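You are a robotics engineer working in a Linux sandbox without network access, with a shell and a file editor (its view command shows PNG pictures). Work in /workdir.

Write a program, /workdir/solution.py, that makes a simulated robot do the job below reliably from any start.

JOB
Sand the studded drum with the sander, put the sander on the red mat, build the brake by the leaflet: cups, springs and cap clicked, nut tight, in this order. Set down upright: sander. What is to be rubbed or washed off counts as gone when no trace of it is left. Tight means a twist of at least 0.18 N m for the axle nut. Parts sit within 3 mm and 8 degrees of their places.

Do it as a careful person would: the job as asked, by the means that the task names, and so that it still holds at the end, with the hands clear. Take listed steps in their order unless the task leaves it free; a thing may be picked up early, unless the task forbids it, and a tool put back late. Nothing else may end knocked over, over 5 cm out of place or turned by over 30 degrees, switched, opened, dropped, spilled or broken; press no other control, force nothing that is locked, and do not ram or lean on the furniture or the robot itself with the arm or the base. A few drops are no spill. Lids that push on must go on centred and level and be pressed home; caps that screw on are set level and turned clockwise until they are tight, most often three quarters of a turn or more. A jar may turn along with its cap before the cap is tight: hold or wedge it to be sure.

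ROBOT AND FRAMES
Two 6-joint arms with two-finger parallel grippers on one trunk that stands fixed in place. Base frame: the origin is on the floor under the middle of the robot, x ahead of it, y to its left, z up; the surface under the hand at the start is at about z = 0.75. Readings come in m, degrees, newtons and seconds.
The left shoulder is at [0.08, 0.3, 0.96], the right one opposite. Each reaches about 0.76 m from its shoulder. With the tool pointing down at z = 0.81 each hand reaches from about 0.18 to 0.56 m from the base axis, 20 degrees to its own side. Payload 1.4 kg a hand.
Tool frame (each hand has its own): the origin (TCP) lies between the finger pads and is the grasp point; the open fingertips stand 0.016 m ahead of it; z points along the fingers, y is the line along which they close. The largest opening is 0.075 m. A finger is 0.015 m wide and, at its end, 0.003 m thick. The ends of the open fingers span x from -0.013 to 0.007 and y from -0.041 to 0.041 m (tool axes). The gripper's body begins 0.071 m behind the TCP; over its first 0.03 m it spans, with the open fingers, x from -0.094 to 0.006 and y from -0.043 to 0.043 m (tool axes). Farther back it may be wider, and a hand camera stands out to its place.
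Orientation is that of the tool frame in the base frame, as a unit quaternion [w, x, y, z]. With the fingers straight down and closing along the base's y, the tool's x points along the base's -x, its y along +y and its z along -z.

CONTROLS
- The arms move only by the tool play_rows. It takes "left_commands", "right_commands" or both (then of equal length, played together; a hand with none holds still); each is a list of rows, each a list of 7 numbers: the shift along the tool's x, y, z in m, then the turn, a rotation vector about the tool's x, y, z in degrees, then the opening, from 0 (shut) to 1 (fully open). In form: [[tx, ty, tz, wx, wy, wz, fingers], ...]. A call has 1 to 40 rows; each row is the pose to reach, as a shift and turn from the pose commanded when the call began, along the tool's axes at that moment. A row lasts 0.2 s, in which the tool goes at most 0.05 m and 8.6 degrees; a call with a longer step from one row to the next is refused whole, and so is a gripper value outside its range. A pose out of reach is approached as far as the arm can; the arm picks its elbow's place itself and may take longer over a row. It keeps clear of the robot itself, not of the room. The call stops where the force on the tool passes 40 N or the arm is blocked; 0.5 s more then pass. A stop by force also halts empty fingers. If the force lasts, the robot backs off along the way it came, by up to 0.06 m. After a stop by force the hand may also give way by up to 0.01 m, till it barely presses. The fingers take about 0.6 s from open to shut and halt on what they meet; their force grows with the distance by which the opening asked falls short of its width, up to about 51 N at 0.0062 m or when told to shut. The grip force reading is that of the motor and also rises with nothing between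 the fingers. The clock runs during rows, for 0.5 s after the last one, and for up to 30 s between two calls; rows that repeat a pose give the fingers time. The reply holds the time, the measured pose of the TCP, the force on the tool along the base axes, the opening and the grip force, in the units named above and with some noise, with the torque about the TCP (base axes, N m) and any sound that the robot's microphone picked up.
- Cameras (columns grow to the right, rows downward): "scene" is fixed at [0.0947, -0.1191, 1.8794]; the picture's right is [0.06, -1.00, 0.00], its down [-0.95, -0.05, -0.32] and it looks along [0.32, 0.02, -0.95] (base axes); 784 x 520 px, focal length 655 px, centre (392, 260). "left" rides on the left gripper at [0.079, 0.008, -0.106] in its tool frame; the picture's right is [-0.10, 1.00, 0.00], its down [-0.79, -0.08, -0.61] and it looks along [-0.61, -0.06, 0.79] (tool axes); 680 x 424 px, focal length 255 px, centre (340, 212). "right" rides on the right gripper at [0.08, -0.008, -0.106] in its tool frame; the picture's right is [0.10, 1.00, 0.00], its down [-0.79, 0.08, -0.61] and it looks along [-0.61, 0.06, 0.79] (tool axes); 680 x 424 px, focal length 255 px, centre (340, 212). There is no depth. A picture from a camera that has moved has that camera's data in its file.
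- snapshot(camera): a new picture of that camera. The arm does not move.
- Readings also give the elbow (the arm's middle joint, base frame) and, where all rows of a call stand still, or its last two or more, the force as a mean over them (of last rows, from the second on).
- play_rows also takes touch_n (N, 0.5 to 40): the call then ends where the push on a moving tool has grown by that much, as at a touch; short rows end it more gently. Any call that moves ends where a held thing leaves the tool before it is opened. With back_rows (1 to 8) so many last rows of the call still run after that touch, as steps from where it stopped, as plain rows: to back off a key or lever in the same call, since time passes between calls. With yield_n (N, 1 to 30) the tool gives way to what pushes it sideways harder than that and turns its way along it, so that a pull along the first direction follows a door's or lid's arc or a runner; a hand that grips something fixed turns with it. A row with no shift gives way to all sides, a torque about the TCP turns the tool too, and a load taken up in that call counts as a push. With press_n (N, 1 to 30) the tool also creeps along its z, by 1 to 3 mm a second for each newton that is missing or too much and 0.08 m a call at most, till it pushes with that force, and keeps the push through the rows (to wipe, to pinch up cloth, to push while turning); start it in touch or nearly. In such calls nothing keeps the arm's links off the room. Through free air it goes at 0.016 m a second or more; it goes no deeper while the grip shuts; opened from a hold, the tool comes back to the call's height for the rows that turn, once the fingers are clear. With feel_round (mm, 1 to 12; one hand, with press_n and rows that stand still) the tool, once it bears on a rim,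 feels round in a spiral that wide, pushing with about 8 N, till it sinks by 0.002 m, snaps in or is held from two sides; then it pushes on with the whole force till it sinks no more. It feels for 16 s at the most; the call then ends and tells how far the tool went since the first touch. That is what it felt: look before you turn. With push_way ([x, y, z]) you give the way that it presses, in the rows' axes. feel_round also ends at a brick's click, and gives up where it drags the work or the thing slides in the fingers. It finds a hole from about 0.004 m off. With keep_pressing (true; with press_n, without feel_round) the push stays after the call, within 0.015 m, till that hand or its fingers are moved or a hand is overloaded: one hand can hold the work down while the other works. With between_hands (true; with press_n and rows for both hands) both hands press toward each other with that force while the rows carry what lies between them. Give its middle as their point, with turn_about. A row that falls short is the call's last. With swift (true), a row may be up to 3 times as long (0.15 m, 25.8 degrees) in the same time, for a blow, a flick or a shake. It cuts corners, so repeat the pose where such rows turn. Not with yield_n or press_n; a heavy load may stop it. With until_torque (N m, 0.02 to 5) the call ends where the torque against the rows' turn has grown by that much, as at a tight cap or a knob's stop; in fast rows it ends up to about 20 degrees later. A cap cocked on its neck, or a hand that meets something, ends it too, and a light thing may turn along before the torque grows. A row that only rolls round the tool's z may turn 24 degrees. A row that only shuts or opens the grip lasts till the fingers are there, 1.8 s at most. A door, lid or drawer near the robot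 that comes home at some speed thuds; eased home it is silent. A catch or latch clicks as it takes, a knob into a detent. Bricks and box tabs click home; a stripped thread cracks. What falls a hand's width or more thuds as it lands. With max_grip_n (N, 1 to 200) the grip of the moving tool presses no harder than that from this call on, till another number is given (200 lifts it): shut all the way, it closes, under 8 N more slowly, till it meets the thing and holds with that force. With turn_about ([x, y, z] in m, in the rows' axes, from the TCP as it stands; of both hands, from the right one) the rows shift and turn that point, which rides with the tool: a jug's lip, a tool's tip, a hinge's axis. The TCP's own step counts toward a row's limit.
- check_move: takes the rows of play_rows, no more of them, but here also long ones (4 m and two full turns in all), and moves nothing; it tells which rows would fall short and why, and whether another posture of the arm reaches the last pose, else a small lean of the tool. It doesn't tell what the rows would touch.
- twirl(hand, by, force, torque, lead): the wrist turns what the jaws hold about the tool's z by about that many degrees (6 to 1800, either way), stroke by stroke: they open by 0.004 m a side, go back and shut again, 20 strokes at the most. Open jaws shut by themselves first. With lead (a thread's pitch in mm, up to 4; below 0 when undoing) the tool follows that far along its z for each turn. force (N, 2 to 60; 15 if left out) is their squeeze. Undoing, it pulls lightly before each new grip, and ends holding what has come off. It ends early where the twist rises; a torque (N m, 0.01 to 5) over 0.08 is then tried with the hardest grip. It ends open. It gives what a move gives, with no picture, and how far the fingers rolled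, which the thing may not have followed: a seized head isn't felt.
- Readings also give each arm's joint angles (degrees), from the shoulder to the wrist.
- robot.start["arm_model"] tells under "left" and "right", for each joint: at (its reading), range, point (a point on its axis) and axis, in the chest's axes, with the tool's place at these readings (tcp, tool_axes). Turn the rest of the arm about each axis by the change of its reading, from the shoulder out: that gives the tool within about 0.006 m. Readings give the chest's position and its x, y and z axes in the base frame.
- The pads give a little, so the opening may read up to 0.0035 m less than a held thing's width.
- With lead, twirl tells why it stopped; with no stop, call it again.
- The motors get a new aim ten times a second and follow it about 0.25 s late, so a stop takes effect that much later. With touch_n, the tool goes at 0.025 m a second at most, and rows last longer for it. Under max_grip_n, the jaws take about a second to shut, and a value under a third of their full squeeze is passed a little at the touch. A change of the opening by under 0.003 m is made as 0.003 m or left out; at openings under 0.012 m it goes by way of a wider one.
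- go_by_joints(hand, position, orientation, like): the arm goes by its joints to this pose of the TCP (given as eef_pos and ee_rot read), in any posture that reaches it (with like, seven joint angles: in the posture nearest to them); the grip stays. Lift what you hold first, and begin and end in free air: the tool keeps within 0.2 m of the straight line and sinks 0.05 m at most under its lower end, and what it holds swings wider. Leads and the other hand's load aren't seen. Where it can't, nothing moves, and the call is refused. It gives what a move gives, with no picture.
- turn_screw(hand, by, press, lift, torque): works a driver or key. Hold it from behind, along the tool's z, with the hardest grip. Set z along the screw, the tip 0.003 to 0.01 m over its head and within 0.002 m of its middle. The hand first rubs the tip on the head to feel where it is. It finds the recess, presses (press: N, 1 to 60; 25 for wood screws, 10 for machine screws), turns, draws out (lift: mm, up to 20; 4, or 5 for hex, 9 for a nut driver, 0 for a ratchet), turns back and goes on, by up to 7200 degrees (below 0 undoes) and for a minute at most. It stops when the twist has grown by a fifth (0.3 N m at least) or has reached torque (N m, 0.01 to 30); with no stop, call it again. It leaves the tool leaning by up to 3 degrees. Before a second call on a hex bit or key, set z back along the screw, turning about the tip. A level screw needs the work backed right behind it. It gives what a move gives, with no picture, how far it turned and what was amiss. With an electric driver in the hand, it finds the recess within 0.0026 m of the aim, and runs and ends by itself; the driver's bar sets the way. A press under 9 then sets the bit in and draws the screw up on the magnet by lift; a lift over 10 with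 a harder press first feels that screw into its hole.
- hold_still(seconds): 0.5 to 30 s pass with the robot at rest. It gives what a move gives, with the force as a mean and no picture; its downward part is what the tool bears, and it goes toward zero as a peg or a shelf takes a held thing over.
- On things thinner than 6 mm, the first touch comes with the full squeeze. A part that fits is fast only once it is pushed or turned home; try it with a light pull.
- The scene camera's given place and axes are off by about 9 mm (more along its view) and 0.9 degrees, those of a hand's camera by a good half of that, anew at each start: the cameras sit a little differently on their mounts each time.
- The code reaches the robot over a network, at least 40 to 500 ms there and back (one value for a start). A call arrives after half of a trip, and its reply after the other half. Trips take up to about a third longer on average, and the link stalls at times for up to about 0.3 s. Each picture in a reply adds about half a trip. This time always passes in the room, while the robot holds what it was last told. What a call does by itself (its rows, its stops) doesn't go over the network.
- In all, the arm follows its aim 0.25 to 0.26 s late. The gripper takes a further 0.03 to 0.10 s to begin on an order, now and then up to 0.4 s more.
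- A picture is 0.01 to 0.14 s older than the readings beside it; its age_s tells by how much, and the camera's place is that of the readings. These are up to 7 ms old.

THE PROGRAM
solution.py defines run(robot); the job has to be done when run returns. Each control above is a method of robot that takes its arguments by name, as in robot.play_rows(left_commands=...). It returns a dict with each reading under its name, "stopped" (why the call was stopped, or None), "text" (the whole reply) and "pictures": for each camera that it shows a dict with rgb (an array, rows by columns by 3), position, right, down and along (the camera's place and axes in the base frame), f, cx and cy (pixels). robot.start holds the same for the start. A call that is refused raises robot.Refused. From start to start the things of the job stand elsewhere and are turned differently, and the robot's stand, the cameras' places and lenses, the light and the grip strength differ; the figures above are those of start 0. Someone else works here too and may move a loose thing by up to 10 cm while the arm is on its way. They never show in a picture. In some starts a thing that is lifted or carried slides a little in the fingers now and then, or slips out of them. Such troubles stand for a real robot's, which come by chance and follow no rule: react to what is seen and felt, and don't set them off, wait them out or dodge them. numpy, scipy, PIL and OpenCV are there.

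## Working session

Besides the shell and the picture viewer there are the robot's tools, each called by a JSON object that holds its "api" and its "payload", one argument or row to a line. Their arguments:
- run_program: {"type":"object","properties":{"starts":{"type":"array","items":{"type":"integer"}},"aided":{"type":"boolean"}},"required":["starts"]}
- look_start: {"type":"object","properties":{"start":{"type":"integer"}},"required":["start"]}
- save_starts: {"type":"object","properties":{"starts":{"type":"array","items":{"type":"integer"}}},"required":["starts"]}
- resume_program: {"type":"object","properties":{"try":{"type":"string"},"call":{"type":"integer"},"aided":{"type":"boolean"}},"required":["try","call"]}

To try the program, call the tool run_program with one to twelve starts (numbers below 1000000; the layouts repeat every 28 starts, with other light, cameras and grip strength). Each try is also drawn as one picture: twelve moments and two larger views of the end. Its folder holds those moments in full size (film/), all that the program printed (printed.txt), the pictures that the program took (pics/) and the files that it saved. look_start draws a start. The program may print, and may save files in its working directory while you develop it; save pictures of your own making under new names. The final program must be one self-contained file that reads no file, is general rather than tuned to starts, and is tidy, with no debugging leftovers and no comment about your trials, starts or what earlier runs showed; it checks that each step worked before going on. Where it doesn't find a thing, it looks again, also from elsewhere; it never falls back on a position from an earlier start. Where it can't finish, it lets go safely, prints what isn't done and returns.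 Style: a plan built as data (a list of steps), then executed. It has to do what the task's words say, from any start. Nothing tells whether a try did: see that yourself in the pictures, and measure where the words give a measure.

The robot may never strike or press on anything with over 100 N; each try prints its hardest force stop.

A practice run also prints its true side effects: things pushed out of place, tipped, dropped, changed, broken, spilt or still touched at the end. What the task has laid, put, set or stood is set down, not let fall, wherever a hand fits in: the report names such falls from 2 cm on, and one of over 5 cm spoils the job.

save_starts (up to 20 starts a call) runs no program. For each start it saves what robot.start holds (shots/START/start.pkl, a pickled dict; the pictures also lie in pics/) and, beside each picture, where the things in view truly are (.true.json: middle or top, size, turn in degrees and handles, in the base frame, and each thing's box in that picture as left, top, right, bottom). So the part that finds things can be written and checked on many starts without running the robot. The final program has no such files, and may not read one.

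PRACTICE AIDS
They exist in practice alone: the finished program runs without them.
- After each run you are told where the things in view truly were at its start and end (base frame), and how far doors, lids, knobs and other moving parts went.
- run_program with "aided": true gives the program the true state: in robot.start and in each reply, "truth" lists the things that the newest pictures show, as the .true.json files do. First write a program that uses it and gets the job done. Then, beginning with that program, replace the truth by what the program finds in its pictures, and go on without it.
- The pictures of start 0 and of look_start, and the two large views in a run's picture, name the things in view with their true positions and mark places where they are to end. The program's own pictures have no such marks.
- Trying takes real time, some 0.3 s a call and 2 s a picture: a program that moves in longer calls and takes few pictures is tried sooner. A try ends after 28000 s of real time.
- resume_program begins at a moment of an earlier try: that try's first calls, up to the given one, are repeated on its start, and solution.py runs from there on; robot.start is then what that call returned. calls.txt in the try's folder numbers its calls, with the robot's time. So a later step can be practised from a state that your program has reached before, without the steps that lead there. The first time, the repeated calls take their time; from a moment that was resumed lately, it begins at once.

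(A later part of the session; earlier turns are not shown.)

```bash
cd /workdir; cat src/l_moves.py
```

```text
# ---------------------------------------------------------------------------------------------
# Taking, setting down, fitting and pressing.
# ---------------------------------------------------------------------------------------------

GRIP_POINT = np.array([0.0, 0.0, 11.0])
RESTING, JUST_SEATED, ASTRAY = np.array([[2, 2, 0.3, 0.1, 0.1, 3], [1, 1, 1.5, 1.5, 1.5, 1.5], [5, 5, 4, 7, 7, 7]])   # doubts


def distance_from(hand, thing):
    return np.hypot(*(thing.pose[:3, 3] - shoulder(hand.side))[:2])


def close_on(cell, thing, hand, grasp, source):
    """Brings the jaws round a thing, which counts as lying at a pose, and shuts them; gives how far off they are."""
    thing.base = thing.base @ inv(thing.pose) @ source
    jaws = min(grasp.width + thing.kind.spare, FULL_OPENING) if grasp.width else 0

    def at(back):
        return backed(thing.pose @ grasp.pose, back)

    def look(reach, least):
        if not cell.look(hand, [thing], reach, least=least):
            raise Lost(thing)
        if thing.kind is SPRING and twist(thing.pose, source) > 22:
            raise Failed("the spring has rolled over")

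    room, wide = cell.room(hand), min(jaws + 20, FULL_OPENING)
    cell.travel(hand, room.clear_of(room.steady(at(50), wide) @ inv(at(50)) @ at(0), 50), wide)
    look(24, max(0.42 - 0.03 * cell.setbacks, 0.3))   # glare and mirrored wood may swallow many of its edges
    hand.go(room.steady(at(24), jaws), 12, jaws)
    look(8, 0.3)
    hand.settle(at(22), GRIP_POINT, (2.0, 4), 3)
    hand.go(at(0), 6)
    if hand.settle(at(0), GRIP_POINT, (1.8, 1.2)) > 5:
        hand.shunned.append(at(0))
        raise Failed(f"something is in the way at the {thing.kind.name}")
    if finger_height(at(0), jaws) < (3.2 if thing.kind is SPRING else 2):
        hand.bears, hand.push = GRIP_POINT, -3 * UP
        hand.follow([hand.joints_for(shift(z=-2) @ at(0))] * 2)
    hand.play([hand.aim], 0)
    hand.push = np.zeros(3)
    LOG("took", thing.kind.name, hand.side, "off", pose_step(inv(hand.pose) @ at(0)), "opening", hand.opening, hand.force)
    return pose_step(inv(hand.pose) @ at(0))


def grip(cell, thing, leg):
    hand, grasp = leg.hand, leg.grasp
    off = close_on(cell, thing, hand, grasp, leg.source)
    if not -5 < hand.opening - grasp.width < 3:
        hand.shunned.append(hand.pose)
        hand.play([hand.aim], grasp.width + thing.kind.spare)
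        raise Lost(thing)
    hand.held, hand.grasp = thing, grasp
    pivot = shift(*GRIP_POINT) @ ry(angle_of(*(way_back(hand.pose) @ hand.pose[:3, :3])[[2, 0]]))
    rolled = shift(z=BARREL_HEIGHT) @ rx(grasp.roll) @ shift(z=-BARREL_HEIGHT)
    tilt = 1.7 if len(thing.kind.turns) >= 6 else 3.0
    thing.put(step_pose(off * [1, 0, 1, 0, 1, 0]) @ inv(grasp.pose) @ rolled, [1.5, 0.6, 1.5, tilt, tilt, 1.5], hand, pivot)


def way_to_draw(cell, thing, hand, pose, raked):
    """The clear shift along the bench that best brings a thing nearer to a hand, or round an obstacle; None if there is none."""
    room, inward = cell.room(hand, [thing]), unit((shoulder(hand.side) - thing.pose[:3, 3]) * [1, 1, 0])
    points = np.r_[apply(thing.pose, thing.kind.points[::20]), apply(pose, finger_points(20)[::5])]
    ways = np.array([length * apply(rz(aside), inward) for aside in range(-80, 81, 20) for length in (55, 40, 25, 15)])
    if raked:   # the fingers have to go backwards, and the rest of it swings round
        points = points[np.linalg.norm(points - apply(pose, GRIP_POINT), axis=1) < 25]
        ways = ways[unit(ways) @ unit(pose[:3, 2] * [1, 1, 0]) < -0.85]

    def gains(start):
        gaps = room.gap(points + start + np.linspace(6 * unit(ways), ways, 6)[:, :, None], far=8).min(0)
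        reached = ~np.isnan(room.joints(np.array([shift(*start + way) @ pose for way in ways]))).any(1)
        return np.where(reached & (gaps > 2.5), ways @ inward + 3 * gaps, -np.inf)

    totals = [gain + 0.6 * gains(way).max(initial=0) if gain > -np.inf else gain for way, gain in zip(ways, gains(np.zeros(3)))]
    return ways[np.argmax(totals)] if max(totals, default=0) > 45 else None


def tug(cell, thing):
    """Pinches what the fingertips can reach of a far thing, and draws it nearer along the bench; returns if it cannot."""
    for _ in range(4):
        hold = best_hold(cell, thing, thing.kind.tugs, thing.kind.spare)
        if not hold:
            return
        hand, grasp, source = hold
        way = way_to_draw(cell, thing, hand, source @ grasp.pose, not grasp.width)
        hand.shunned.append(source @ grasp.pose)
        if way is None:
            continue
        close_on(cell, thing, hand, grasp, source)
        LOG("tug", way, grasp.width)
        hand.push = -2 * UP * (finger_height(hand.pose, hand.opening) < 3)
        hand.go(shift(*way) @ hand.pose, 6)
        if grasp.width:
            let_go(hand, thing.kind.spare + 10)
        else:   # opened down here, raking fingers would wedge between hook and coil
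            hand.relax()
            hand.go(shift(z=20) @ hand.pose, 7)
        thing.put(shift(*way) @ thing.pose, RESTING)
        raise Lost(thing, "was out of reach and has been drawn nearer")


def height_on_spindle(cell, thing):
    """How high up the spindle a thing is; infinite if it is elsewhere."""
    place = apply(inv(cell.plate.pose), thing.pose[:3, 3])
    return place[2] if np.hypot(*place[:2]) < 12 else np.inf


def threaded(cell, thing):
    return height_on_spindle(cell, thing) < SHOULDER_TOP - 4


def take(cell, thing, leg):
    hand = leg.hand
    grip(cell, thing, leg)
    hand.weight, hand.bears = thing.kind.weight, apply(thing.base, thing.kind.middle)
    if not threaded(cell, thing):
        hand.go(cell.room(hand).raised(hand.pose, hand.pose[2, 3] + 35), 12)
    cell.look(hand, [thing])


def let_go(hand, spare):
    hand.weight, hand.held = 0.0, None
    hand.relax()
    hand.play([hand.aim], hand.opening + spare)


def tool_for(hand, pose):
    """The pose of the tool at which what it holds is at a pose."""
    return pose @ inv(hand.held.pose) @ hand.pose


def within_reach(cell, hand, pose, heights, point=(0, 0, 0)):
    """A pose for a held thing, turned about a point of it as far as its slant in the hand and the arm's reach ask."""
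    room, slant = cell.room(hand), pose_step(hand.grasp.pose @ inv(hand.pose) @ hand.held.pose)[3:]
    for share in (0, 0.25, 0.5, 0.75, 1):
        turned = pose @ shift(*point) @ turn(share * slant) @ inv(shift(*point))
        if not np.isnan(room.joints(np.array([tool_for(hand, shift(z=height) @ turned) for height in heights]))).any():
            if share: LOG("slant", share, slant)
            return turned
    return pose


def set_down(cell, hand, pose):
    thing = hand.held
    for floor in (other for other in cell.things if other.kind in (MAT, BEARING) and not other.holder):
        if np.linalg.norm((floor.pose - pose)[:2, 3]) < 15:
            place = inv(floor.pose) @ pose
            cell.travel(hand, cell.room(hand).raised(tool_for(hand, shift(z=25) @ pose), tool_for(hand, shift(z=55) @ pose)[2, 3]))
            if not cell.look(hand, [floor], 24):
                raise Lost(floor)
            pose = shift(*(floor.pose @ place - pose)[:2, 3]) @ pose
    held = within_reach(cell, hand, pose, (0, 25))
    cell.travel(hand, tool_for(hand, shift(z=25) @ held))
    cell.look(hand, [thing])
    hand.go(tool_for(hand, shift(z=5) @ held), 8)
    hand.settle(tool_for(hand, shift(z=4) @ held), GRIP_POINT, (2, 2), 3)
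    hand.push = -1.5 * UP
    hand.go(tool_for(hand, shift(z=-1) @ held), 3)
    miss = (thing.pose - pose)[:3, 3]
    LOG("down", miss, hand.force)
    let_go(hand, thing.kind.spare)
    thing.put(shift(*miss[:2]) @ pose, RESTING + (thing.kind is SPRING) * np.array([0, 0, 0.5, 3, 3, 0]))
    cell.back_off(hand, 35)
    if not cell.look(hand, [thing], 16):
        raise Lost(thing)


def unload(cell, hand):
    """Lays down a thing that hangs so badly in the hand that it cannot be set down as it should stand."""
    thing, room = hand.held, cell.room(hand)
    middle = apply(inv(hand.pose) @ thing.pose, thing.kind.middle)
    poses, costs = [], []
    for (place, cost), yaw, pitch, roll in itertools.product(open_places(cell, thing), (-30, 0, 30), PITCHES, range(-90, 91, 45)):
        pose = tool_pose([0, 0, 0], heading(place - shoulder(hand.side)) + yaw, pitch, roll)
        lowest = apply(pose, np.r_[room.load, finger_points(hand.opening + thing.kind.spare)])[:, 2].min()
        poses.append(shift(*(place - apply(pose, middle))[:2], -lowest) @ pose)
        costs.append(cost + apply(poses[-1], middle)[2] / 3)
    poses = np.array(poses)
    costs = costs + strain(room.joints(poses)) + np.where(room.free(shift(z=8) @ poses, hand.opening) > 5, 0, np.inf)
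    if costs.min() == np.inf:
        raise Failed(f"there is no room for the {thing.kind.name}")
    cell.travel(hand, shift(z=30) @ poses[costs.argmin()])
    hand.go(poses[costs.argmin()], 4)
    let_go(hand, thing.kind.spare)
    thing.put(thing.pose, ASTRAY)
    raise Lost(thing, "hung badly in the hand and has been laid down")


def fetch(cell, thing, goals, rise=0.0):
    """Takes a thing so that it can be brought to one of some poses; gives that last leg."""
    if not thing.holder and min(distance_from(hand, thing) for hand in cell.hands) > thing.kind.reach:
        tug(cell, thing)
    for count in range(10):
        leg = route(cell, thing, goals, rise, max(4.5 - 0.7 * count, 0.5))
        if not leg and thing.holder in cell.hands:
            unload(cell, thing.holder)
        elif not leg:
            tug(cell, thing)
            raise Lost(thing, "is out of reach")
        elif leg.hand.held is not thing:
            take(cell, thing, leg)
        elif leg.final:
            return leg
        else:
            set_down(cell, leg.hand, leg.target)
    raise Failed(f"no good hold on the {thing.kind.name}")


def put_aside(cell, thing, goal=None):
    """Sets a thing down on an open part of the bench, if it can be, off the drum's way to a goal."""
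    drum, goal = cell.the(DRUM), apply(cell.plate.pose, [*LIFTING_AREA.mean(0), 0])[:2] if goal is None else goal
    spots = (bench_spots(cell, thing, lambda spot: drum.holder or path_gaps(drum, goal[None], spot[None, :2])[0] > 55)
             or bench_spots(cell, thing))
    spots = [spot for spot, _ in spots]
    if not spots:
        raise Failed(f"there is no room for the {thing.kind.name}")
    leg = fetch(cell, thing, (np.array(spots)[:, None] @ thing.kind.turns[::len(thing.kind.turns) // 12 + 1]).reshape(-1, 4, 4))
    set_down(cell, leg.hand, leg.target)


def stand_up(cell, thing):
    """Turns a thing that has tipped over most of the way back, and lets it settle on the bench."""
    leaning = shift(z=-apply(rx(-70), thing.kind.points)[:, 2].min()) @ rx(-70)
    spots = np.array([spot for spot, _ in bench_spots(cell, thing)]).reshape(-1, 4, 4)
    leg = fetch(cell, thing, spots @ leaning)
    set_down(cell, leg.hand, leg.target)
    raise Lost(thing, "had tipped over and has been set up again")


@dataclass(eq=False)
class Seat:
    """Where a part belongs, in the plate's frame."""
    kind: Kind
    poses: np.ndarray
    entry: float          # how far above that it meets its mate
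    clear: float = 20.0   # from how much higher it has to come straight down
    point: tuple = (0, 0, 0)   # the point of it that is steered
    bite: float = 3.8     # how far past its mate's edge it is surely in
    slack: float = 2.3    # how far above it may stop
    forces: tuple = ()    # with which it is pressed home
    clicks: bool = False
    spare: float = 5.0    # how far the jaws open to let it go
    captive: bool = False   # on the spindle, where it can only be too high
    doubt: float = 2.0    # about its place in the hand, along the line of sight
    brink: float = np.inf   # farther than this towards the spindle, it might go down beside its mate and fall

    @property
    def deep(self):
        return self.entry > 30


class Insertion:
    """Lowers a held thing to a depth above a pose on the plate."""

    taps, capture = 24, 1.1   # the most taps, and from how far off one of them goes in

    def __init__(self, cell, thing, seat, goal, depth=0.0):
        self.cell, self.thing, self.hand, self.seat, self.goal, self.depth = cell, thing, thing.holder, seat, goal, depth
        self.point, self.shallow = apply(goal, seat.point), seat.entry < depth + 6
        self.probe, self.misses = apply(thing.base, seat.point), []

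    def at(self, height, aside=(0, 0), tilt=(0, 0)):
        moved = shift(*self.point + [*aside, height]) @ turn([*tilt, 0]) @ shift(*-self.point)
        return tool_for(self.hand, self.cell.plate.pose @ moved @ self.goal)

    @property
    def off(self):
        return apply(inv(self.cell.plate.pose) @ self.thing.pose, self.seat.point) - self.point

    @property
    def down(self):
        return self.off[2] < self.depth + self.seat.slack

    @property
    def well_in(self):
        return self.off[2] < self.seat.entry - self.seat.bite

    def look(self):
        before = self.thing.pose
        self.cell.look(self.hand, [*self.cell.marks, self.thing])
        if twist(before, self.thing.pose) > 25:
            raise Failed(f"the {self.thing.kind.name} has turned in the hand")

    def hover(self, height, aside, tolerance, tries):
        point = apply(inv(self.hand.pose) @ self.thing.pose, self.seat.point)
        self.hand.settle(self.at(height, aside), point, tolerance, tries)

    def sink(self, aside, force=3.0, step=8.0):
        """Goes down by a short stretch; a hard push is let up again at once. Tells how far it got."""
        hand, before, aims = self.hand, self.off[2], []
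        hand.bears = apply(inv(hand.pose) @ self.thing.pose, self.thing.kind.middle)
        strengths = (force, force, force, 3, 3) if force > 3 else (3,) * 4 if hand.push.any() else (0, 0, 1.5, 3, 3)
        for share, strength in zip((0.4, 0.75, 1, 1, 1), strengths):
            hand.push = -strength * UP
            aims += hand.lead([hand.joints_for(self.at(max(before - share * step, self.depth - 2 - 2 * bool(self.depth)), aside))])
        trouble = hand.play(aims, swift=force > 3)
        LOG("sink", np.array(aside), force, self.off, pose_step(inv(self.cell.plate.pose) @ self.thing.pose @ inv(self.goal))[3:], hand.force, TT(self.thing), (trouble or "")[:40])
        return before - self.off[2]

    def approach(self):
        """Comes over the entry; gives how sure its place is along the line of sight and, much surer, across it."""
        height = self.seat.entry + self.seat.clear
        self.cell.travel(self.hand, self.at(height))
        self.look()
        self.hand.go(self.at(height - 4), 8)
        self.hover(height - 8, (0, 0), (2, 4), 3)
        sight = unit((inv(self.cell.plate.pose) @ self.hand.eye)[:2, 3] - self.point[:2])
        return np.array([sight / self.seat.doubt, [sight[1] / 1.1, -sight[0] / 1.1]])

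    def rise(self, height, aside):
        self.hand.push = np.zeros(3)
        self.hand.go(self.at(height, aside), 8)

    def tap(self, aside, look):
        """Comes down till something stops it, or it is well in."""
        entry = self.seat.entry
        self.rise(entry + 5, aside)
        if look:
            self.look()
        self.hover(entry + 3.5, aside, (0.8, 2.5), 4)
        while self.sink(aside) > 2 and self.off[2] > max(entry - 4, self.depth + 2):
            pass

    def enter(self):
        """Taps about the entry, at the likeliest places first, till the thing goes in."""
        asides = np.mgrid[-6:6.1:0.5, -6:6.1:0.5].reshape(2, -1).T
        sureness, inward = self.approach(), -unit(self.point[:2] + [0.1, 0])
        chances = np.exp(-0.5 * np.square(asides @ sureness.T).sum(1)) * (asides @ inward <= self.seat.brink)
        if self.shallow and (self.depth or self.seat.bite > self.seat.entry):   # a sure miss, to compare the others with
            self.tap(np.copysign(4, sureness[1] @ inward) * unit(sureness[1]), True)
            self.went_in()
        for attempt in range(self.taps):
            aim = asides[chances.argmax()]
            self.tap(aim, attempt % 4 == 0)
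            if np.linalg.norm(self.off[:2] - aim) > 12:
                break
            if self.went_in() and self.off[:2] @ inward < self.seat.brink + 0.7:
                return
            for place, weight in ((self.off[:2], 0.7), (aim, 0.25)):
                chances *= 1 - weight * np.exp(-np.square((asides - place) / self.capture).sum(1))
        raise Failed(f"the {self.thing.kind.name} does not go in")

    def went_in(self):
        """The camera's depth is rough, so a tap is also compared with those that have missed."""
        if self.well_in or not (self.shallow or self.seat.deep):
            return self.well_in
        level, mouth = apply(forward(self.hand.side, self.hand.joints), self.probe)[2], self.seat.entry + 1.5 * self.seat.deep
        LOG("level", level, np.array(self.misses))
        if self.misses and level < np.median(self.misses) - 1.4 and self.off[2] < mouth:
            if self.seat.deep:   # it has wedged
                self.sink(self.off[:2], 8.0)
            if self.down or self.well_in:
                return True
        if self.off[2] < mouth + 2.5:
            self.misses.append(level)
        return False

    def slide(self):
        """Follows the mate down, pushing as hard as the fit asks."""
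        force, moved_at = 3.0, 3.0
        while force < 36:
            gain = self.sink(self.off[:2] * 0.6, force, 12.0)
            if gain > 1.5:
                moved_at = force
            if gain < 5:
                if self.off[2] < self.depth + 7 and gain <= 1.5 and force > moved_at:
                    self.look()
                    if self.down:
                        return
                force += 3
        raise Failed(f"the {self.thing.kind.name} is stuck")

    def run(self):
        try:
            if not threaded(self.cell, self.thing):
                self.enter()
            if not self.down and not self.shallow:
                self.slide()
            if self.thing.kind is SPRING:   # its hooks have play in their holes
                self.hover(self.off[2], (0, 0), (1.3, 3), 3)
        except (Lost, NoWay):
            raise
        except Failed:
            self.withdraw()
            raise

    def withdraw(self):
        """Draws the thing out; one that has jammed on the spindle is left there for a fresh grip."""
        self.hand.shunned.append(self.at(self.depth))
        if self.seat.deep and self.well_in:
            place = shift(z=self.off[2]) @ self.goal
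            let_go(self.hand, self.seat.spare)
            return self.thing.put(place, JUST_SEATED + [0, 0, 3, 0, 0, 0], self.cell.plate)
        self.hand.relax()
        self.hand.go(self.cell.room(self.hand).raised(self.hand.pose, self.hand.pose[2, 3] + self.seat.entry + 20 - self.off[2]), 8)


def stiff_way(side, joints, point, most=10.0):
    """The way to push down on a point: leaning towards the line from the wrist, which would give way otherwise."""
    line = point - link_poses(side, joints)[3][:3, 3]
    slant = np.radians(min(angle_of(-line[2], np.hypot(*line[:2])), most))
    return unit(line * [1, 1, 0]) * np.sin(slant) - UP * np.cos(slant)


def bear_down(hand, forces):
    """Pushes down and lets up again, ever harder, till something clicks."""
    start, clicks = hand.pose, hand.clicks
    way = stiff_way(hand.side, hand.joints, apply(forward(hand.side, hand.joints), hand.bears))
    for force in forces:
        sunk = min(apply(hand.pose, hand.bears)[2] - apply(start, hand.bears)[2], 0)
        joints, aims = hand.joints_for(shift(z=sunk) @ start), []
        for strength in (6, 6, force, force, force, force, 3):
            hand.push = strength * way
            aims += hand.lead([joints])
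        trouble = hand.play(aims, swift=True)
        LOG("bear", force, (trouble or "")[:60], hand.force, apply(hand.pose, hand.bears) - apply(start, hand.bears))
        if hand.clicks > clicks or trouble:
            break
    hand.relax()


def press(cell, thing, home, forces):
    """Presses a thing home with the fingertips of a hand, and gives that hand; None if no hand can get at it."""
    hold = best_hold(cell, thing, thing.kind.touches, 0)
    if not hold:
        return None
    hand, touch, source = hold
    turned, clicks = inv(thing.pose) @ source, hand.clicks

    def at(height):
        """A round thing that sits cocked is pressed on its high side."""
        place, lever = thing.pose @ turned, thing.kind.points[:, 0].max() / 3 * (len(thing.kind.turns) > 6)
        return shift(z=height) @ place @ shift(lever * np.clip(12 * place[2, 0], -1, 1)) @ touch.pose

    cell.travel(hand, at(20), touch.width)
    cell.look(hand, [*cell.marks, thing])
    hand.go(at(5), 8)
    cell.look(hand, [*cell.marks, thing])
    for attempt in range(3):
        if attempt:
            hand.push = np.zeros(3)
            hand.go(at(5), 4)
        hand.settle(at(4), TIP_EDGE, (0.9, 2))
        hand.bears, hand.push = TIP_EDGE, -2.5 * UP
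        hand.follow([hand.joints_for(at(height)) for height in (2, 0, -1, -1)])
        LOG("on", apply(inv(thing.pose) @ hand.pose, TIP_EDGE))
        astride = abs(apply(inv(thing.pose) @ hand.pose, TIP_EDGE)[1]) < 2   # pressed off its middle, a spring rolls over
        if thing.kind is not SPRING or astride or hand.clicks > clicks:
            break
    if thing.kind is SPRING and hand.clicks == clicks:   # it may lean on its hooks
        hand.settle(shift(*(home - thing.pose)[:2, 3] @ home[:2, 1] * home[:2, 1]) @ at(-1), TIP_EDGE, (1.3, 4), 3)
        LOG("centred", apply(inv(home) @ hand.pose, TIP_EDGE))
    if hand.clicks == clicks:
        bear_down(hand, forces)
    cell.back_off(hand, 35)
    return hand
```

```bash
cd /workdir; cat src/q_survey.py src/k_route.py
```

```text
# ---------------------------------------------------------------------------------------------
# The survey: the plate is found, the hands are measured against it, and then all else is sought.
# ---------------------------------------------------------------------------------------------

SIGHT_LINE = unit([-0.25, 0.0, 1.0])   # from a hand's camera, clear of the fingers
AHEAD, WORK_AREA = box(200, 1000, -500, 600), box(-320, 360, -500, 520)
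SURVEY_SPOTS = ((-190, 340), (30, 300), (220, 300), (100, 110), (-170, 110), (-160, -110), (40, -240), (-160, -340))
OUTER_SPOTS = ((-235, 400), (-60, 420), (190, 400), (230, 130), (-235, 200), (-235, -10), (-235, -230), (90, -380))
WANTED = (DRUM, MAT, SANDER, RIGHT_SHOE, LEFT_SHOE, CAP, BEARING, BEARING, SPACER, WASHER, SPRING, SPRING, NUT, CUP, CUP, CYLINDER)
JUST_FOUND = np.array([6, 6, 0.3, 0.05, 0.05, 3])
LEAST_MERITS = (1.6, 1.55, 1.45, 1.3)   # of a find, round by round


def outlooks(cell, hand, point, facing=None):
    """Ever new poses from which a hand's camera has a point in clear view, rather from where it is facing; each with its cost."""
    yaw, pitch, swing, distance = np.mgrid[-45:46:15, -15:56:10, -20:21:20, 170:531:30].reshape(4, -1)
    poses = rz(heading(point - shoulder(hand.side)) + yaw) @ ry(180 - pitch) @ rx(swing)
    poses[:, :3, 3] = point - apply(poses, [hand.mount[:3, 3]])[:, 0] - distance[:, None] * (poses[:, :3, :3] @ SIGHT_LINE)
    room = cell.room(hand)
    joints = room.joints(poses)
    costs = strain(joints) + np.abs(distance - 230) / 50 + np.abs(pitch - 10) / 40 + np.where(poses[:, 2, 3] > 135, 0, np.inf)
    if facing is not None:
        costs += np.degrees(np.arccos(-poses[:, :3, :3] @ SIGHT_LINE @ facing)) / 6
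    near = point + unit(apply(poses, [hand.mount[:3, 3]])[:, 0] - point)[:, None] * np.arange(45, 130, 12)[:, None]
    costs[costs < np.inf] += 3 * (1 - room.gap(near[costs < np.inf]) / 20)   # for what stands in the line of sight
    while costs.min() < np.inf:
        k = costs.argmin()
        if room.free(poses[k:k + 1], FULL_OPENING)[0] >= WAY_MARGIN:
            yield costs[k], poses[k]
            costs += 4 * np.exp(-np.nansum(np.square(joints - joints[k]), axis=1) / 30 ** 2)
        costs[k] = np.inf


def next_view(outlook):
    for _, pose in outlook:
        return pose
    raise Failed("there is no clear view")


def view_from(cell, camera, doubt=0.5):
    picture = camera.snapshot()
    if cell.plate:
        cell.look(camera, cell.marks, 0, picture)
    held = [apply(hand.held.pose, hand.held.kind.shape.faces) for hand in cell.hands if hand.held]
    return View(picture, camera.eye, np.concatenate([cell.hiders(camera), camera.fingers, *held]), doubt)


def views_of(cell, spots, ranks):
    """Views of some spots on the bench, from the outlooks of some ranks of the better hand, and a view of it all."""
    shots, views = [], []
    for spot, rank in itertools.product(spots, ranks):
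        options = [(*option, hand) for hand in cell.hands for option in itertools.islice(outlooks(cell, hand, spot), rank, rank + 1)]
        shots += sorted(options, key=lambda option: option[0])[:1]
    for _, pose, hand in sorted(shots, key=lambda shot: (shot[2].parked, shot[2].side)):
        with contextlib.suppress(NoWay):
            cell.travel(hand, pose, None if hand.held else FULL_OPENING)
            views.append(view_from(cell, hand))
    cell.park_all()
    return views + [view_from(cell, cell.watcher)]


def seek(cell, wanted, spots):
    """Finds a thing for each of some kinds: first at some spots, then all over the bench and from other sides."""
    wanted, views = list(wanted), []
    for attempt, least in enumerate(LEAST_MERITS):
        views += views_of(cell, spots, [attempt])
        search, spots = Search(cell.plate.pose, WORK_AREA, views, cell.things), []
        for kind in list(wanted):
            merit, like, pose = search.find(SHOES if kind in SHOES else [kind], 4 + attempt)
            pose = pose @ rz(0 if like is kind else 180)
            LOG("seek", attempt, kind.name, f"{merit:.2f}", apply(inv(cell.plate.pose), pose[:3, 3]), search.last)
            if merit > least:
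                search.note(kind, pose)
                cell.add(kind, pose, doubt_of(kind))
                wanted.remove(kind)
            else:
                spots += [apply(pose, kind.middle)] if kind is not LEAFLET else survey_spots(cell)[4:6]
        if not wanted:
            return
        if attempt and LEAFLET not in wanted:
            spots += survey_spots(cell, OUTER_SPOTS + SURVEY_SPOTS * (attempt - 1))
    raise Failed(f"the {wanted[0].name} is nowhere to be seen")


def doubt_of(kind):
    """About a thing that has just been found where it lies flat."""
    return JUST_FOUND + (kind is SPRING or kind in TIPPED) * np.array([0, 0, 0.3, 3, 3, 0])


def find_again(cell, thing):
    """Finds a thing that has been moved or has fallen; it may lie on its side, or on top of others."""
    place, name = apply(thing.pose, thing.kind.middle) * [1, 1, 0], thing.kind.name
    on_plate = np.linalg.norm((place - cell.plate.pose[:3, 3])[:2]) < 100
    kinds = [kind for kind in dict.fromkeys(WANTED + TIPPED) if kind.name == name]
    others = [other for other in cell.things if other is not thing]
    thing.put(shift(*place) @ lying(thing.kind, 0), JUST_FOUND)
    views, spots = views_of(cell, [place + SHOE_WEB * on_plate * UP], [0, 1]), []
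    for attempt, least in enumerate(LEAST_MERITS):
        if attempt:
            views += views_of(cell, spots, [attempt + 1])
        merit, kind, pose = Search(cell.plate.pose, WORK_AREA, views, others).find(kinds, 4 + attempt)
        doubt, middle = doubt_of(kind), apply(pose, kind.middle)
        least -= 0.35 * (kind is thing.kind and np.hypot(*(middle - place)[:2]) < 10)   # it has stayed where it was
        LOG("again", attempt, name, kind in TIPPED, f"{merit:.2f}", middle)
        spots = [middle] + survey_spots(cell, ((), SURVEY_SPOTS, OUTER_SPOTS, ())[attempt])
        if thing.kind not in (DRUM, MAT) and (merit < least or cell.room(cell.hands[0], [thing]).gap(apply(pose, kind.points)) < 10):
            perched = Rummage(place if merit < least else middle, views, others, name).find(kinds, 4 + attempt)
            LOG("perched", perched[1] in TIPPED, f"{perched[0]:.2f}", pose_step(perched[2]))
            spots += [apply(perched[2], kind.middle)]
            if perched[0] > merit + 0.08:
                (merit, kind, pose), doubt = perched, ASTRAY
        if merit > least:
            thing.kind = kind
            return thing.put(pose, doubt)
    raise Hopeless(f"the {name} is nowhere to be seen")


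def survey_spots(cell, spots=SURVEY_SPOTS):
    return [apply(cell.plate.pose, [*spot, 0]) for spot in spots]


def find_fingers(cell, hand):
    """The fingers in a hand's picture show where its camera sits."""
    belief, picture = cell.belief, hand.snapshot()
    ways = np.eye(len(belief.mean))[belief.blocks[hand.side, "mount"]][:3]
    fits = [belief.fit(picture, hand.camera, hand.sights, hand.body, 0, (8, *SPREADS), step @ ways)
            for step in itertools.product((-6, 0, 6), (-6, 0, 6), (-12, 0, 12))]
    belief.accept(max(fits, key=lambda fit: sum(fit.scores) - fit.surprise / 30))


def find_plate(cell):
    """Finds the plate with cameras that are not yet measured."""
    views = [view_from(cell, cell.watcher, 1.0)]
    for hand in cell.hands:
        hand.forget()
        find_fingers(cell, hand)
        hand.go(shift(z=max(185 - hand.pose[2, 3], 0)) @ hand.pose @ ry(-15))
        hand.sync()
    for yaw in (-15, 10, -40):
        for hand in cell.hands:
            side = SIDES[hand.side]
            cell.move(hand, tool_pose([330, side * 200, 235], side * yaw, 15))
            views.append(view_from(cell, hand, 4.0))
            cell.park(hand)
        views.append(view_from(cell, cell.watcher, 1.0))
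        search = Search(np.eye(4), AHEAD, views)
        merit, _, pose = search.find([PLATE], 8)
        LOG("plate", merit, pose_step(pose), search.last)
        if merit > 1.1:
            return cell.add(PLATE, shift(*pose[:2, 3]), [15, 15, 0.7, 0.01, 0.01, 6])
    raise Failed("the backing plate is nowhere to be seen")


def turn_plate(cell, hand, picture):
    """Turns the plate's pose to where its pins fit a picture best."""
    base = shift(*cell.plate.base[:2, 3])

    def merit(yaw):
        cell.plate.base = base @ rz(yaw)
        return cell.belief.fit(picture, hand.camera, [cell.plate.sight], hand.solid, 60, (12, 8, *SPREADS)).scores[0]

    cell.plate.base = base @ rz(max(range(-60, 61, 10), key=merit))


def measure_hand(cell, hand, first):
    """Looks at the plate from several sides, which shows the arm's and the camera's errors."""
    good = 0
    for _, pose in itertools.islice(outlooks(cell, hand, apply(cell.plate.pose, [0, 0, 60])), 12):
        with contextlib.suppress(NoWay):
            cell.travel(hand, pose)
            picture = hand.snapshot()
            if first and not good:
                turn_plate(cell, hand, picture)
            good += cell.look(hand, [cell.plate], 60 if good < 3 else 10, picture, 0.53, (12, 8, *SPREADS))
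        if good == 5:
            hand.measured = True
            return
    raise Failed(f"the {hand.side} hand cannot make out the backing plate")


def nearer_hand(cell, thing):
    return min(cell.hands, key=lambda hand: distance_from(hand, thing))


def tell_shoes_apart(cell):
    """The shoes are mirror images with much the same outline; a close look at each shows which is which."""
    shoes = [cell.the(kind) for kind in SHOES]
    views = views_of(cell, [apply(shoe.pose, shoe.kind.middle) for shoe in shoes], [0])
    search = Search(cell.plate.pose, WORK_AREA, views, [thing for thing in cell.things if thing not in shoes])
    ways = [[(*search.tried(kind, shoe.pose @ rz(0 if kind is shoe.kind else 180)), kind) for shoe, kind in zip(shoes, kinds)]
            for kinds in (SHOES, SHOES[::-1])]
    LOG("shoes", [[round(float(f[0]), 2) for f in way] for way in ways])
    for shoe, (_, pose, kind) in zip(shoes, max(ways, key=lambda way: way[0][0] + way[1][0])):
        shoe.kind = kind
        shoe.put(pose, JUST_FOUND)


def survey(cell):
    cell.things, cell.plate, cell.lost = [], None, set()
    cell.plate = find_plate(cell)
    nearer = nearer_hand(cell, cell.plate)
    measure_hand(cell, nearer, True)
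    measure_hand(cell, cell.other(nearer), False)
    cell.park_all()
    cell.look(cell.watcher, [cell.plate], 24)
    for kind, pose in FIXTURES.items():
        cell.add(kind, cell.plate.pose @ pose, RESTING)
    seek(cell, [LEAFLET], apply(cell.plate.pose, [(30, 120, 60), (30, -120, 60)]))
    seek(cell, WANTED, survey_spots(cell))
    tell_shoes_apart(cell)
# ---------------------------------------------------------------------------------------------
# Routes: which hand takes a thing by which grasp, and where it is set down for a new grasp.
# ---------------------------------------------------------------------------------------------

REGRASP_COST = 1.5
FREE_BENCH = box(-215, 100, -390, 340)   # in the plate's frame
BEARING_TOP, COIL_FLAT = 12.0, 4.8
ACROSS_BEARING = ((0, 6.5), (0, -6.5), (8, 0), (-8, 0))


@dataclass
class Leg:
    """One carry: the thing counts as lying at `source` for the grasp, and is put at `target`."""
    hand: Hand
    grasp: Grasp
    source: np.ndarray
    target: np.ndarray
    final: bool


class Holds:
    """The cost of holding a thing at each of some places by each hand and grasp; rough until it is checked."""

    def __init__(self, rooms, pairs, places, spare, costs=0.0, rise=0.0):
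        self.rooms, self.pairs, self.places = rooms, pairs, places
        self.openings = np.minimum([grasp.width + spare for _, grasp in pairs], FULL_OPENING)
        self.grasps = np.array([grasp.pose for _, grasp in pairs])
        self.lifts = np.array([shift(z=grasp.above * bool(rise)) for _, grasp in pairs])
        self.costs = np.zeros((*places.shape[:2], len(pairs))) + costs
        for (hand, room), place in itertools.product(rooms.items(), range(len(places))):
            own = np.array([pair[0] is hand for pair in pairs])
            self.costs[place][:, own] += room.bounds(self.tools(places[place, :, None], own), self.openings[own], rise)
        self.checked = self.costs == np.inf
        self.best = self.costs.min(1)

    def tools(self, poses, pairs):
        return self.lifts[pairs] @ poses @ self.grasps[pairs]

    def turn(self, place, pair):
        return self.costs[place, :, pair].argmin()

    def pose(self, place, pair):
        return self.places[place, self.turn(place, pair)]

    def check(self, place, pair):
        """Makes a cost exact; tells whether it was so already."""
        key = place, self.turn(place, pair), pair
        if self.checked[key]:
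            return True
        self.costs[key] += self.rooms[self.pairs[pair][0]].crowding(self.tools(self.places[key[:2]], pair), self.openings[pair]) - 0.15
        self.checked[key], self.best[place, pair] = True, self.costs[place, :, pair].min()
        return False

    def choose(self):
        """The best hand, grasp and pose of the thing for the first place, or None."""
        while not self.check(0, self.best[0].argmin()):
            pass
        pair = self.best[0].argmin()
        LOG("choose", self.best[0, pair], self.pairs[pair][0].side, lean(self.pairs[pair][1].pose))
        return (*self.pairs[pair], self.pose(0, pair)) if self.best[0, pair] < np.inf else None


def best_hold(cell, thing, grasps, spare):
    rooms = {hand: cell.room(hand, [thing]) for hand in cell.hands}
    pairs = [(hand, grasp) for hand in cell.hands for grasp in grasps]
    costs = [grasp.cost + hand.parked / 2 for hand, grasp in pairs]
    return pairs and Holds(rooms, pairs, (thing.pose @ thing.kind.turns)[None], spare, costs).choose()


def open_places(cell, thing, allowed=lambda place: True):
    """Places on the bench that have room for a thing, each with its cost."""
    others = np.concatenate([apply(other.pose, other.kind.points[::4])[:, :2] for other in cell.things if other is not thing])
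    size = np.linalg.norm(thing.kind.points - thing.kind.middle, axis=1).max()
    low, high = FREE_BENCH[0] + size / 3, FREE_BENCH[2] - size / 3
    grid = apply(cell.plate.pose, np.mgrid[low[0]:high[0]:15, low[1]:high[1]:15, 0:1].reshape(3, -1).T) * [1, 1, 0]
    space = cKDTree(others).query(grid[:, :2])[0] - size
    reach = np.min([np.abs(np.linalg.norm((grid - shoulder(side))[:, :2], axis=1) - 380) for side in SIDES], 0)
    costs, places = np.clip(1 - space / 45, 0, None), []
    for k in np.argsort(costs + reach / 400):
        if space[k] > 8 and len(places) < 10 and all(np.linalg.norm(grid[k] - place) > 70 for place, _ in places) and allowed(grid[k]):
            places.append((grid[k], costs[k]))
    return places


def bench_spots(cell, thing, allowed=lambda place: True):
    """Poses in which a thing can lie on an open part of the bench, each with its cost."""
    yaws = np.arange(0, 360 / (2 if thing.kind in (CYLINDER, SANDER) else 1), 30) if len(thing.kind.turns) < 4 else [0]
    return [(shift(*place) @ rz(yaw) @ lying(thing.kind, 0), cost) for place, cost in open_places(cell, thing, allowed) for yaw in yaws]


def spots_for(cell, thing):
    """Where a thing can be set down for a new grasp."""
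    kind = thing.kind
    spots = bench_spots(cell, thing)
    if kind is CYLINDER:
        spots += [(cell.plate.pose @ shift(x, y, DECK) @ rz(yaw), 0.5)
                  for x in (-30, 30) for y in (-42, 42) for yaw in range(0, 180, 15)]
    if kind is SPRING:
        spots += [(pose @ rx(48), cost) for pose, cost in spots[:36]]
        for bearing in (other for other in cell.things if other.kind is BEARING and not other.holder):
            room, top = cell.room(cell.hands[0], [thing, bearing]), shift(*apply(bearing.pose, [0, 0, BEARING_TOP + COIL_FLAT]))
            poses = [top @ rz(yaw) @ shift(*aside) @ rx(roll)
                     for roll, end in ((0, 180), (60, 360)) for yaw in range(0, end, 30) for aside in ACROSS_BEARING]
            spots += [(pose, 0.3) for pose in poses if room.gap(apply(pose, kind.points[::5])) > 8]
    return spots


def route(cell, thing, goals, rise, strictness=4.0):
    """The first leg of the best way to bring a thing to one of some poses, or None; seats are entered from a rise."""
    kind, holder = thing.kind, thing.holder
    rooms = {hand: cell.room(hand, [thing]) for hand in cell.hands}
    pairs = [(hand, grasp) for hand in cell.hands for grasp in kind.grasps]
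    if holder in cell.hands:
        pairs += [(holder, holder.grasp), (holder, replace(holder.grasp, pose=inv(thing.pose) @ holder.pose))]
    own_costs = np.array([grasp.cost for _, grasp in pairs])
    last_costs = np.array([grasp.last for _, grasp in pairs])
    ends = Holds(rooms, pairs, np.array([goals]), *((3, last_costs, rise) if rise else (kind.spare,)))
    first = Holds(rooms, pairs, (thing.pose @ kind.turns)[None], kind.spare, own_costs)
    if holder in cell.hands:
        first.costs[:], first.checked[:] = np.inf, True
        first.costs[0, 0, -2:] = strictness * (0.2 if holder.grasp.above else 1), 0   # as it was meant, and as it is
        if twist(pairs[-1][1].pose, holder.grasp.pose) > 25:
            first.costs[0, 0, -2] = np.inf
        first.best = first.costs.min(1)
    spots, spot_costs = zip(*spots_for(cell, thing))
    stops = Holds(rooms, pairs, np.array(spots)[:, None] @ kind.turns, kind.spare)
    retake = np.where(np.arange(len(pairs)) < 2 * len(kind.grasps), own_costs, np.inf)
    for count in itertools.count():
        to_go, tables = ends.best[0], []
        for _ in range(3):
            takes = stops.best + (retake + to_go)
            puts = stops.best + (takes.min(1) + spot_costs + REGRASP_COST)[:, None]
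            tables.append((to_go, takes, puts))
            to_go = np.minimum(to_go, puts.min(0))
        pair = (first.best[0] + to_go).argmin()
        total = first.best[0, pair] + to_go[pair]
        if total == np.inf:
            return None
        steps = [(first, 0, pair)]
        for direct, takes, puts in tables[::-1]:
            if puts[:, pair].min() < direct[pair]:
                spot = puts[:, pair].argmin()
                steps += [(stops, spot, pair), (stops, spot, takes[spot].argmin())]
                pair = steps[-1][2]
        steps.append((ends, 0, pair))
        if all([holds.check(place, pair) for holds, place, pair in steps]):
            holds, place, pair = steps[1]
            LOG("route", kind.name, total, count, *[f"{pairs[p][0].side[0]}{p % len(kind.grasps)}@{h.pose(s, p)[:3, 3].round().astype(int)}:{h.best[s, p]:.1f}" for h, s, p in steps])
            return Leg(*pairs[pair], first.pose(0, pair), holds.pose(place, pair), holds is ends)
```

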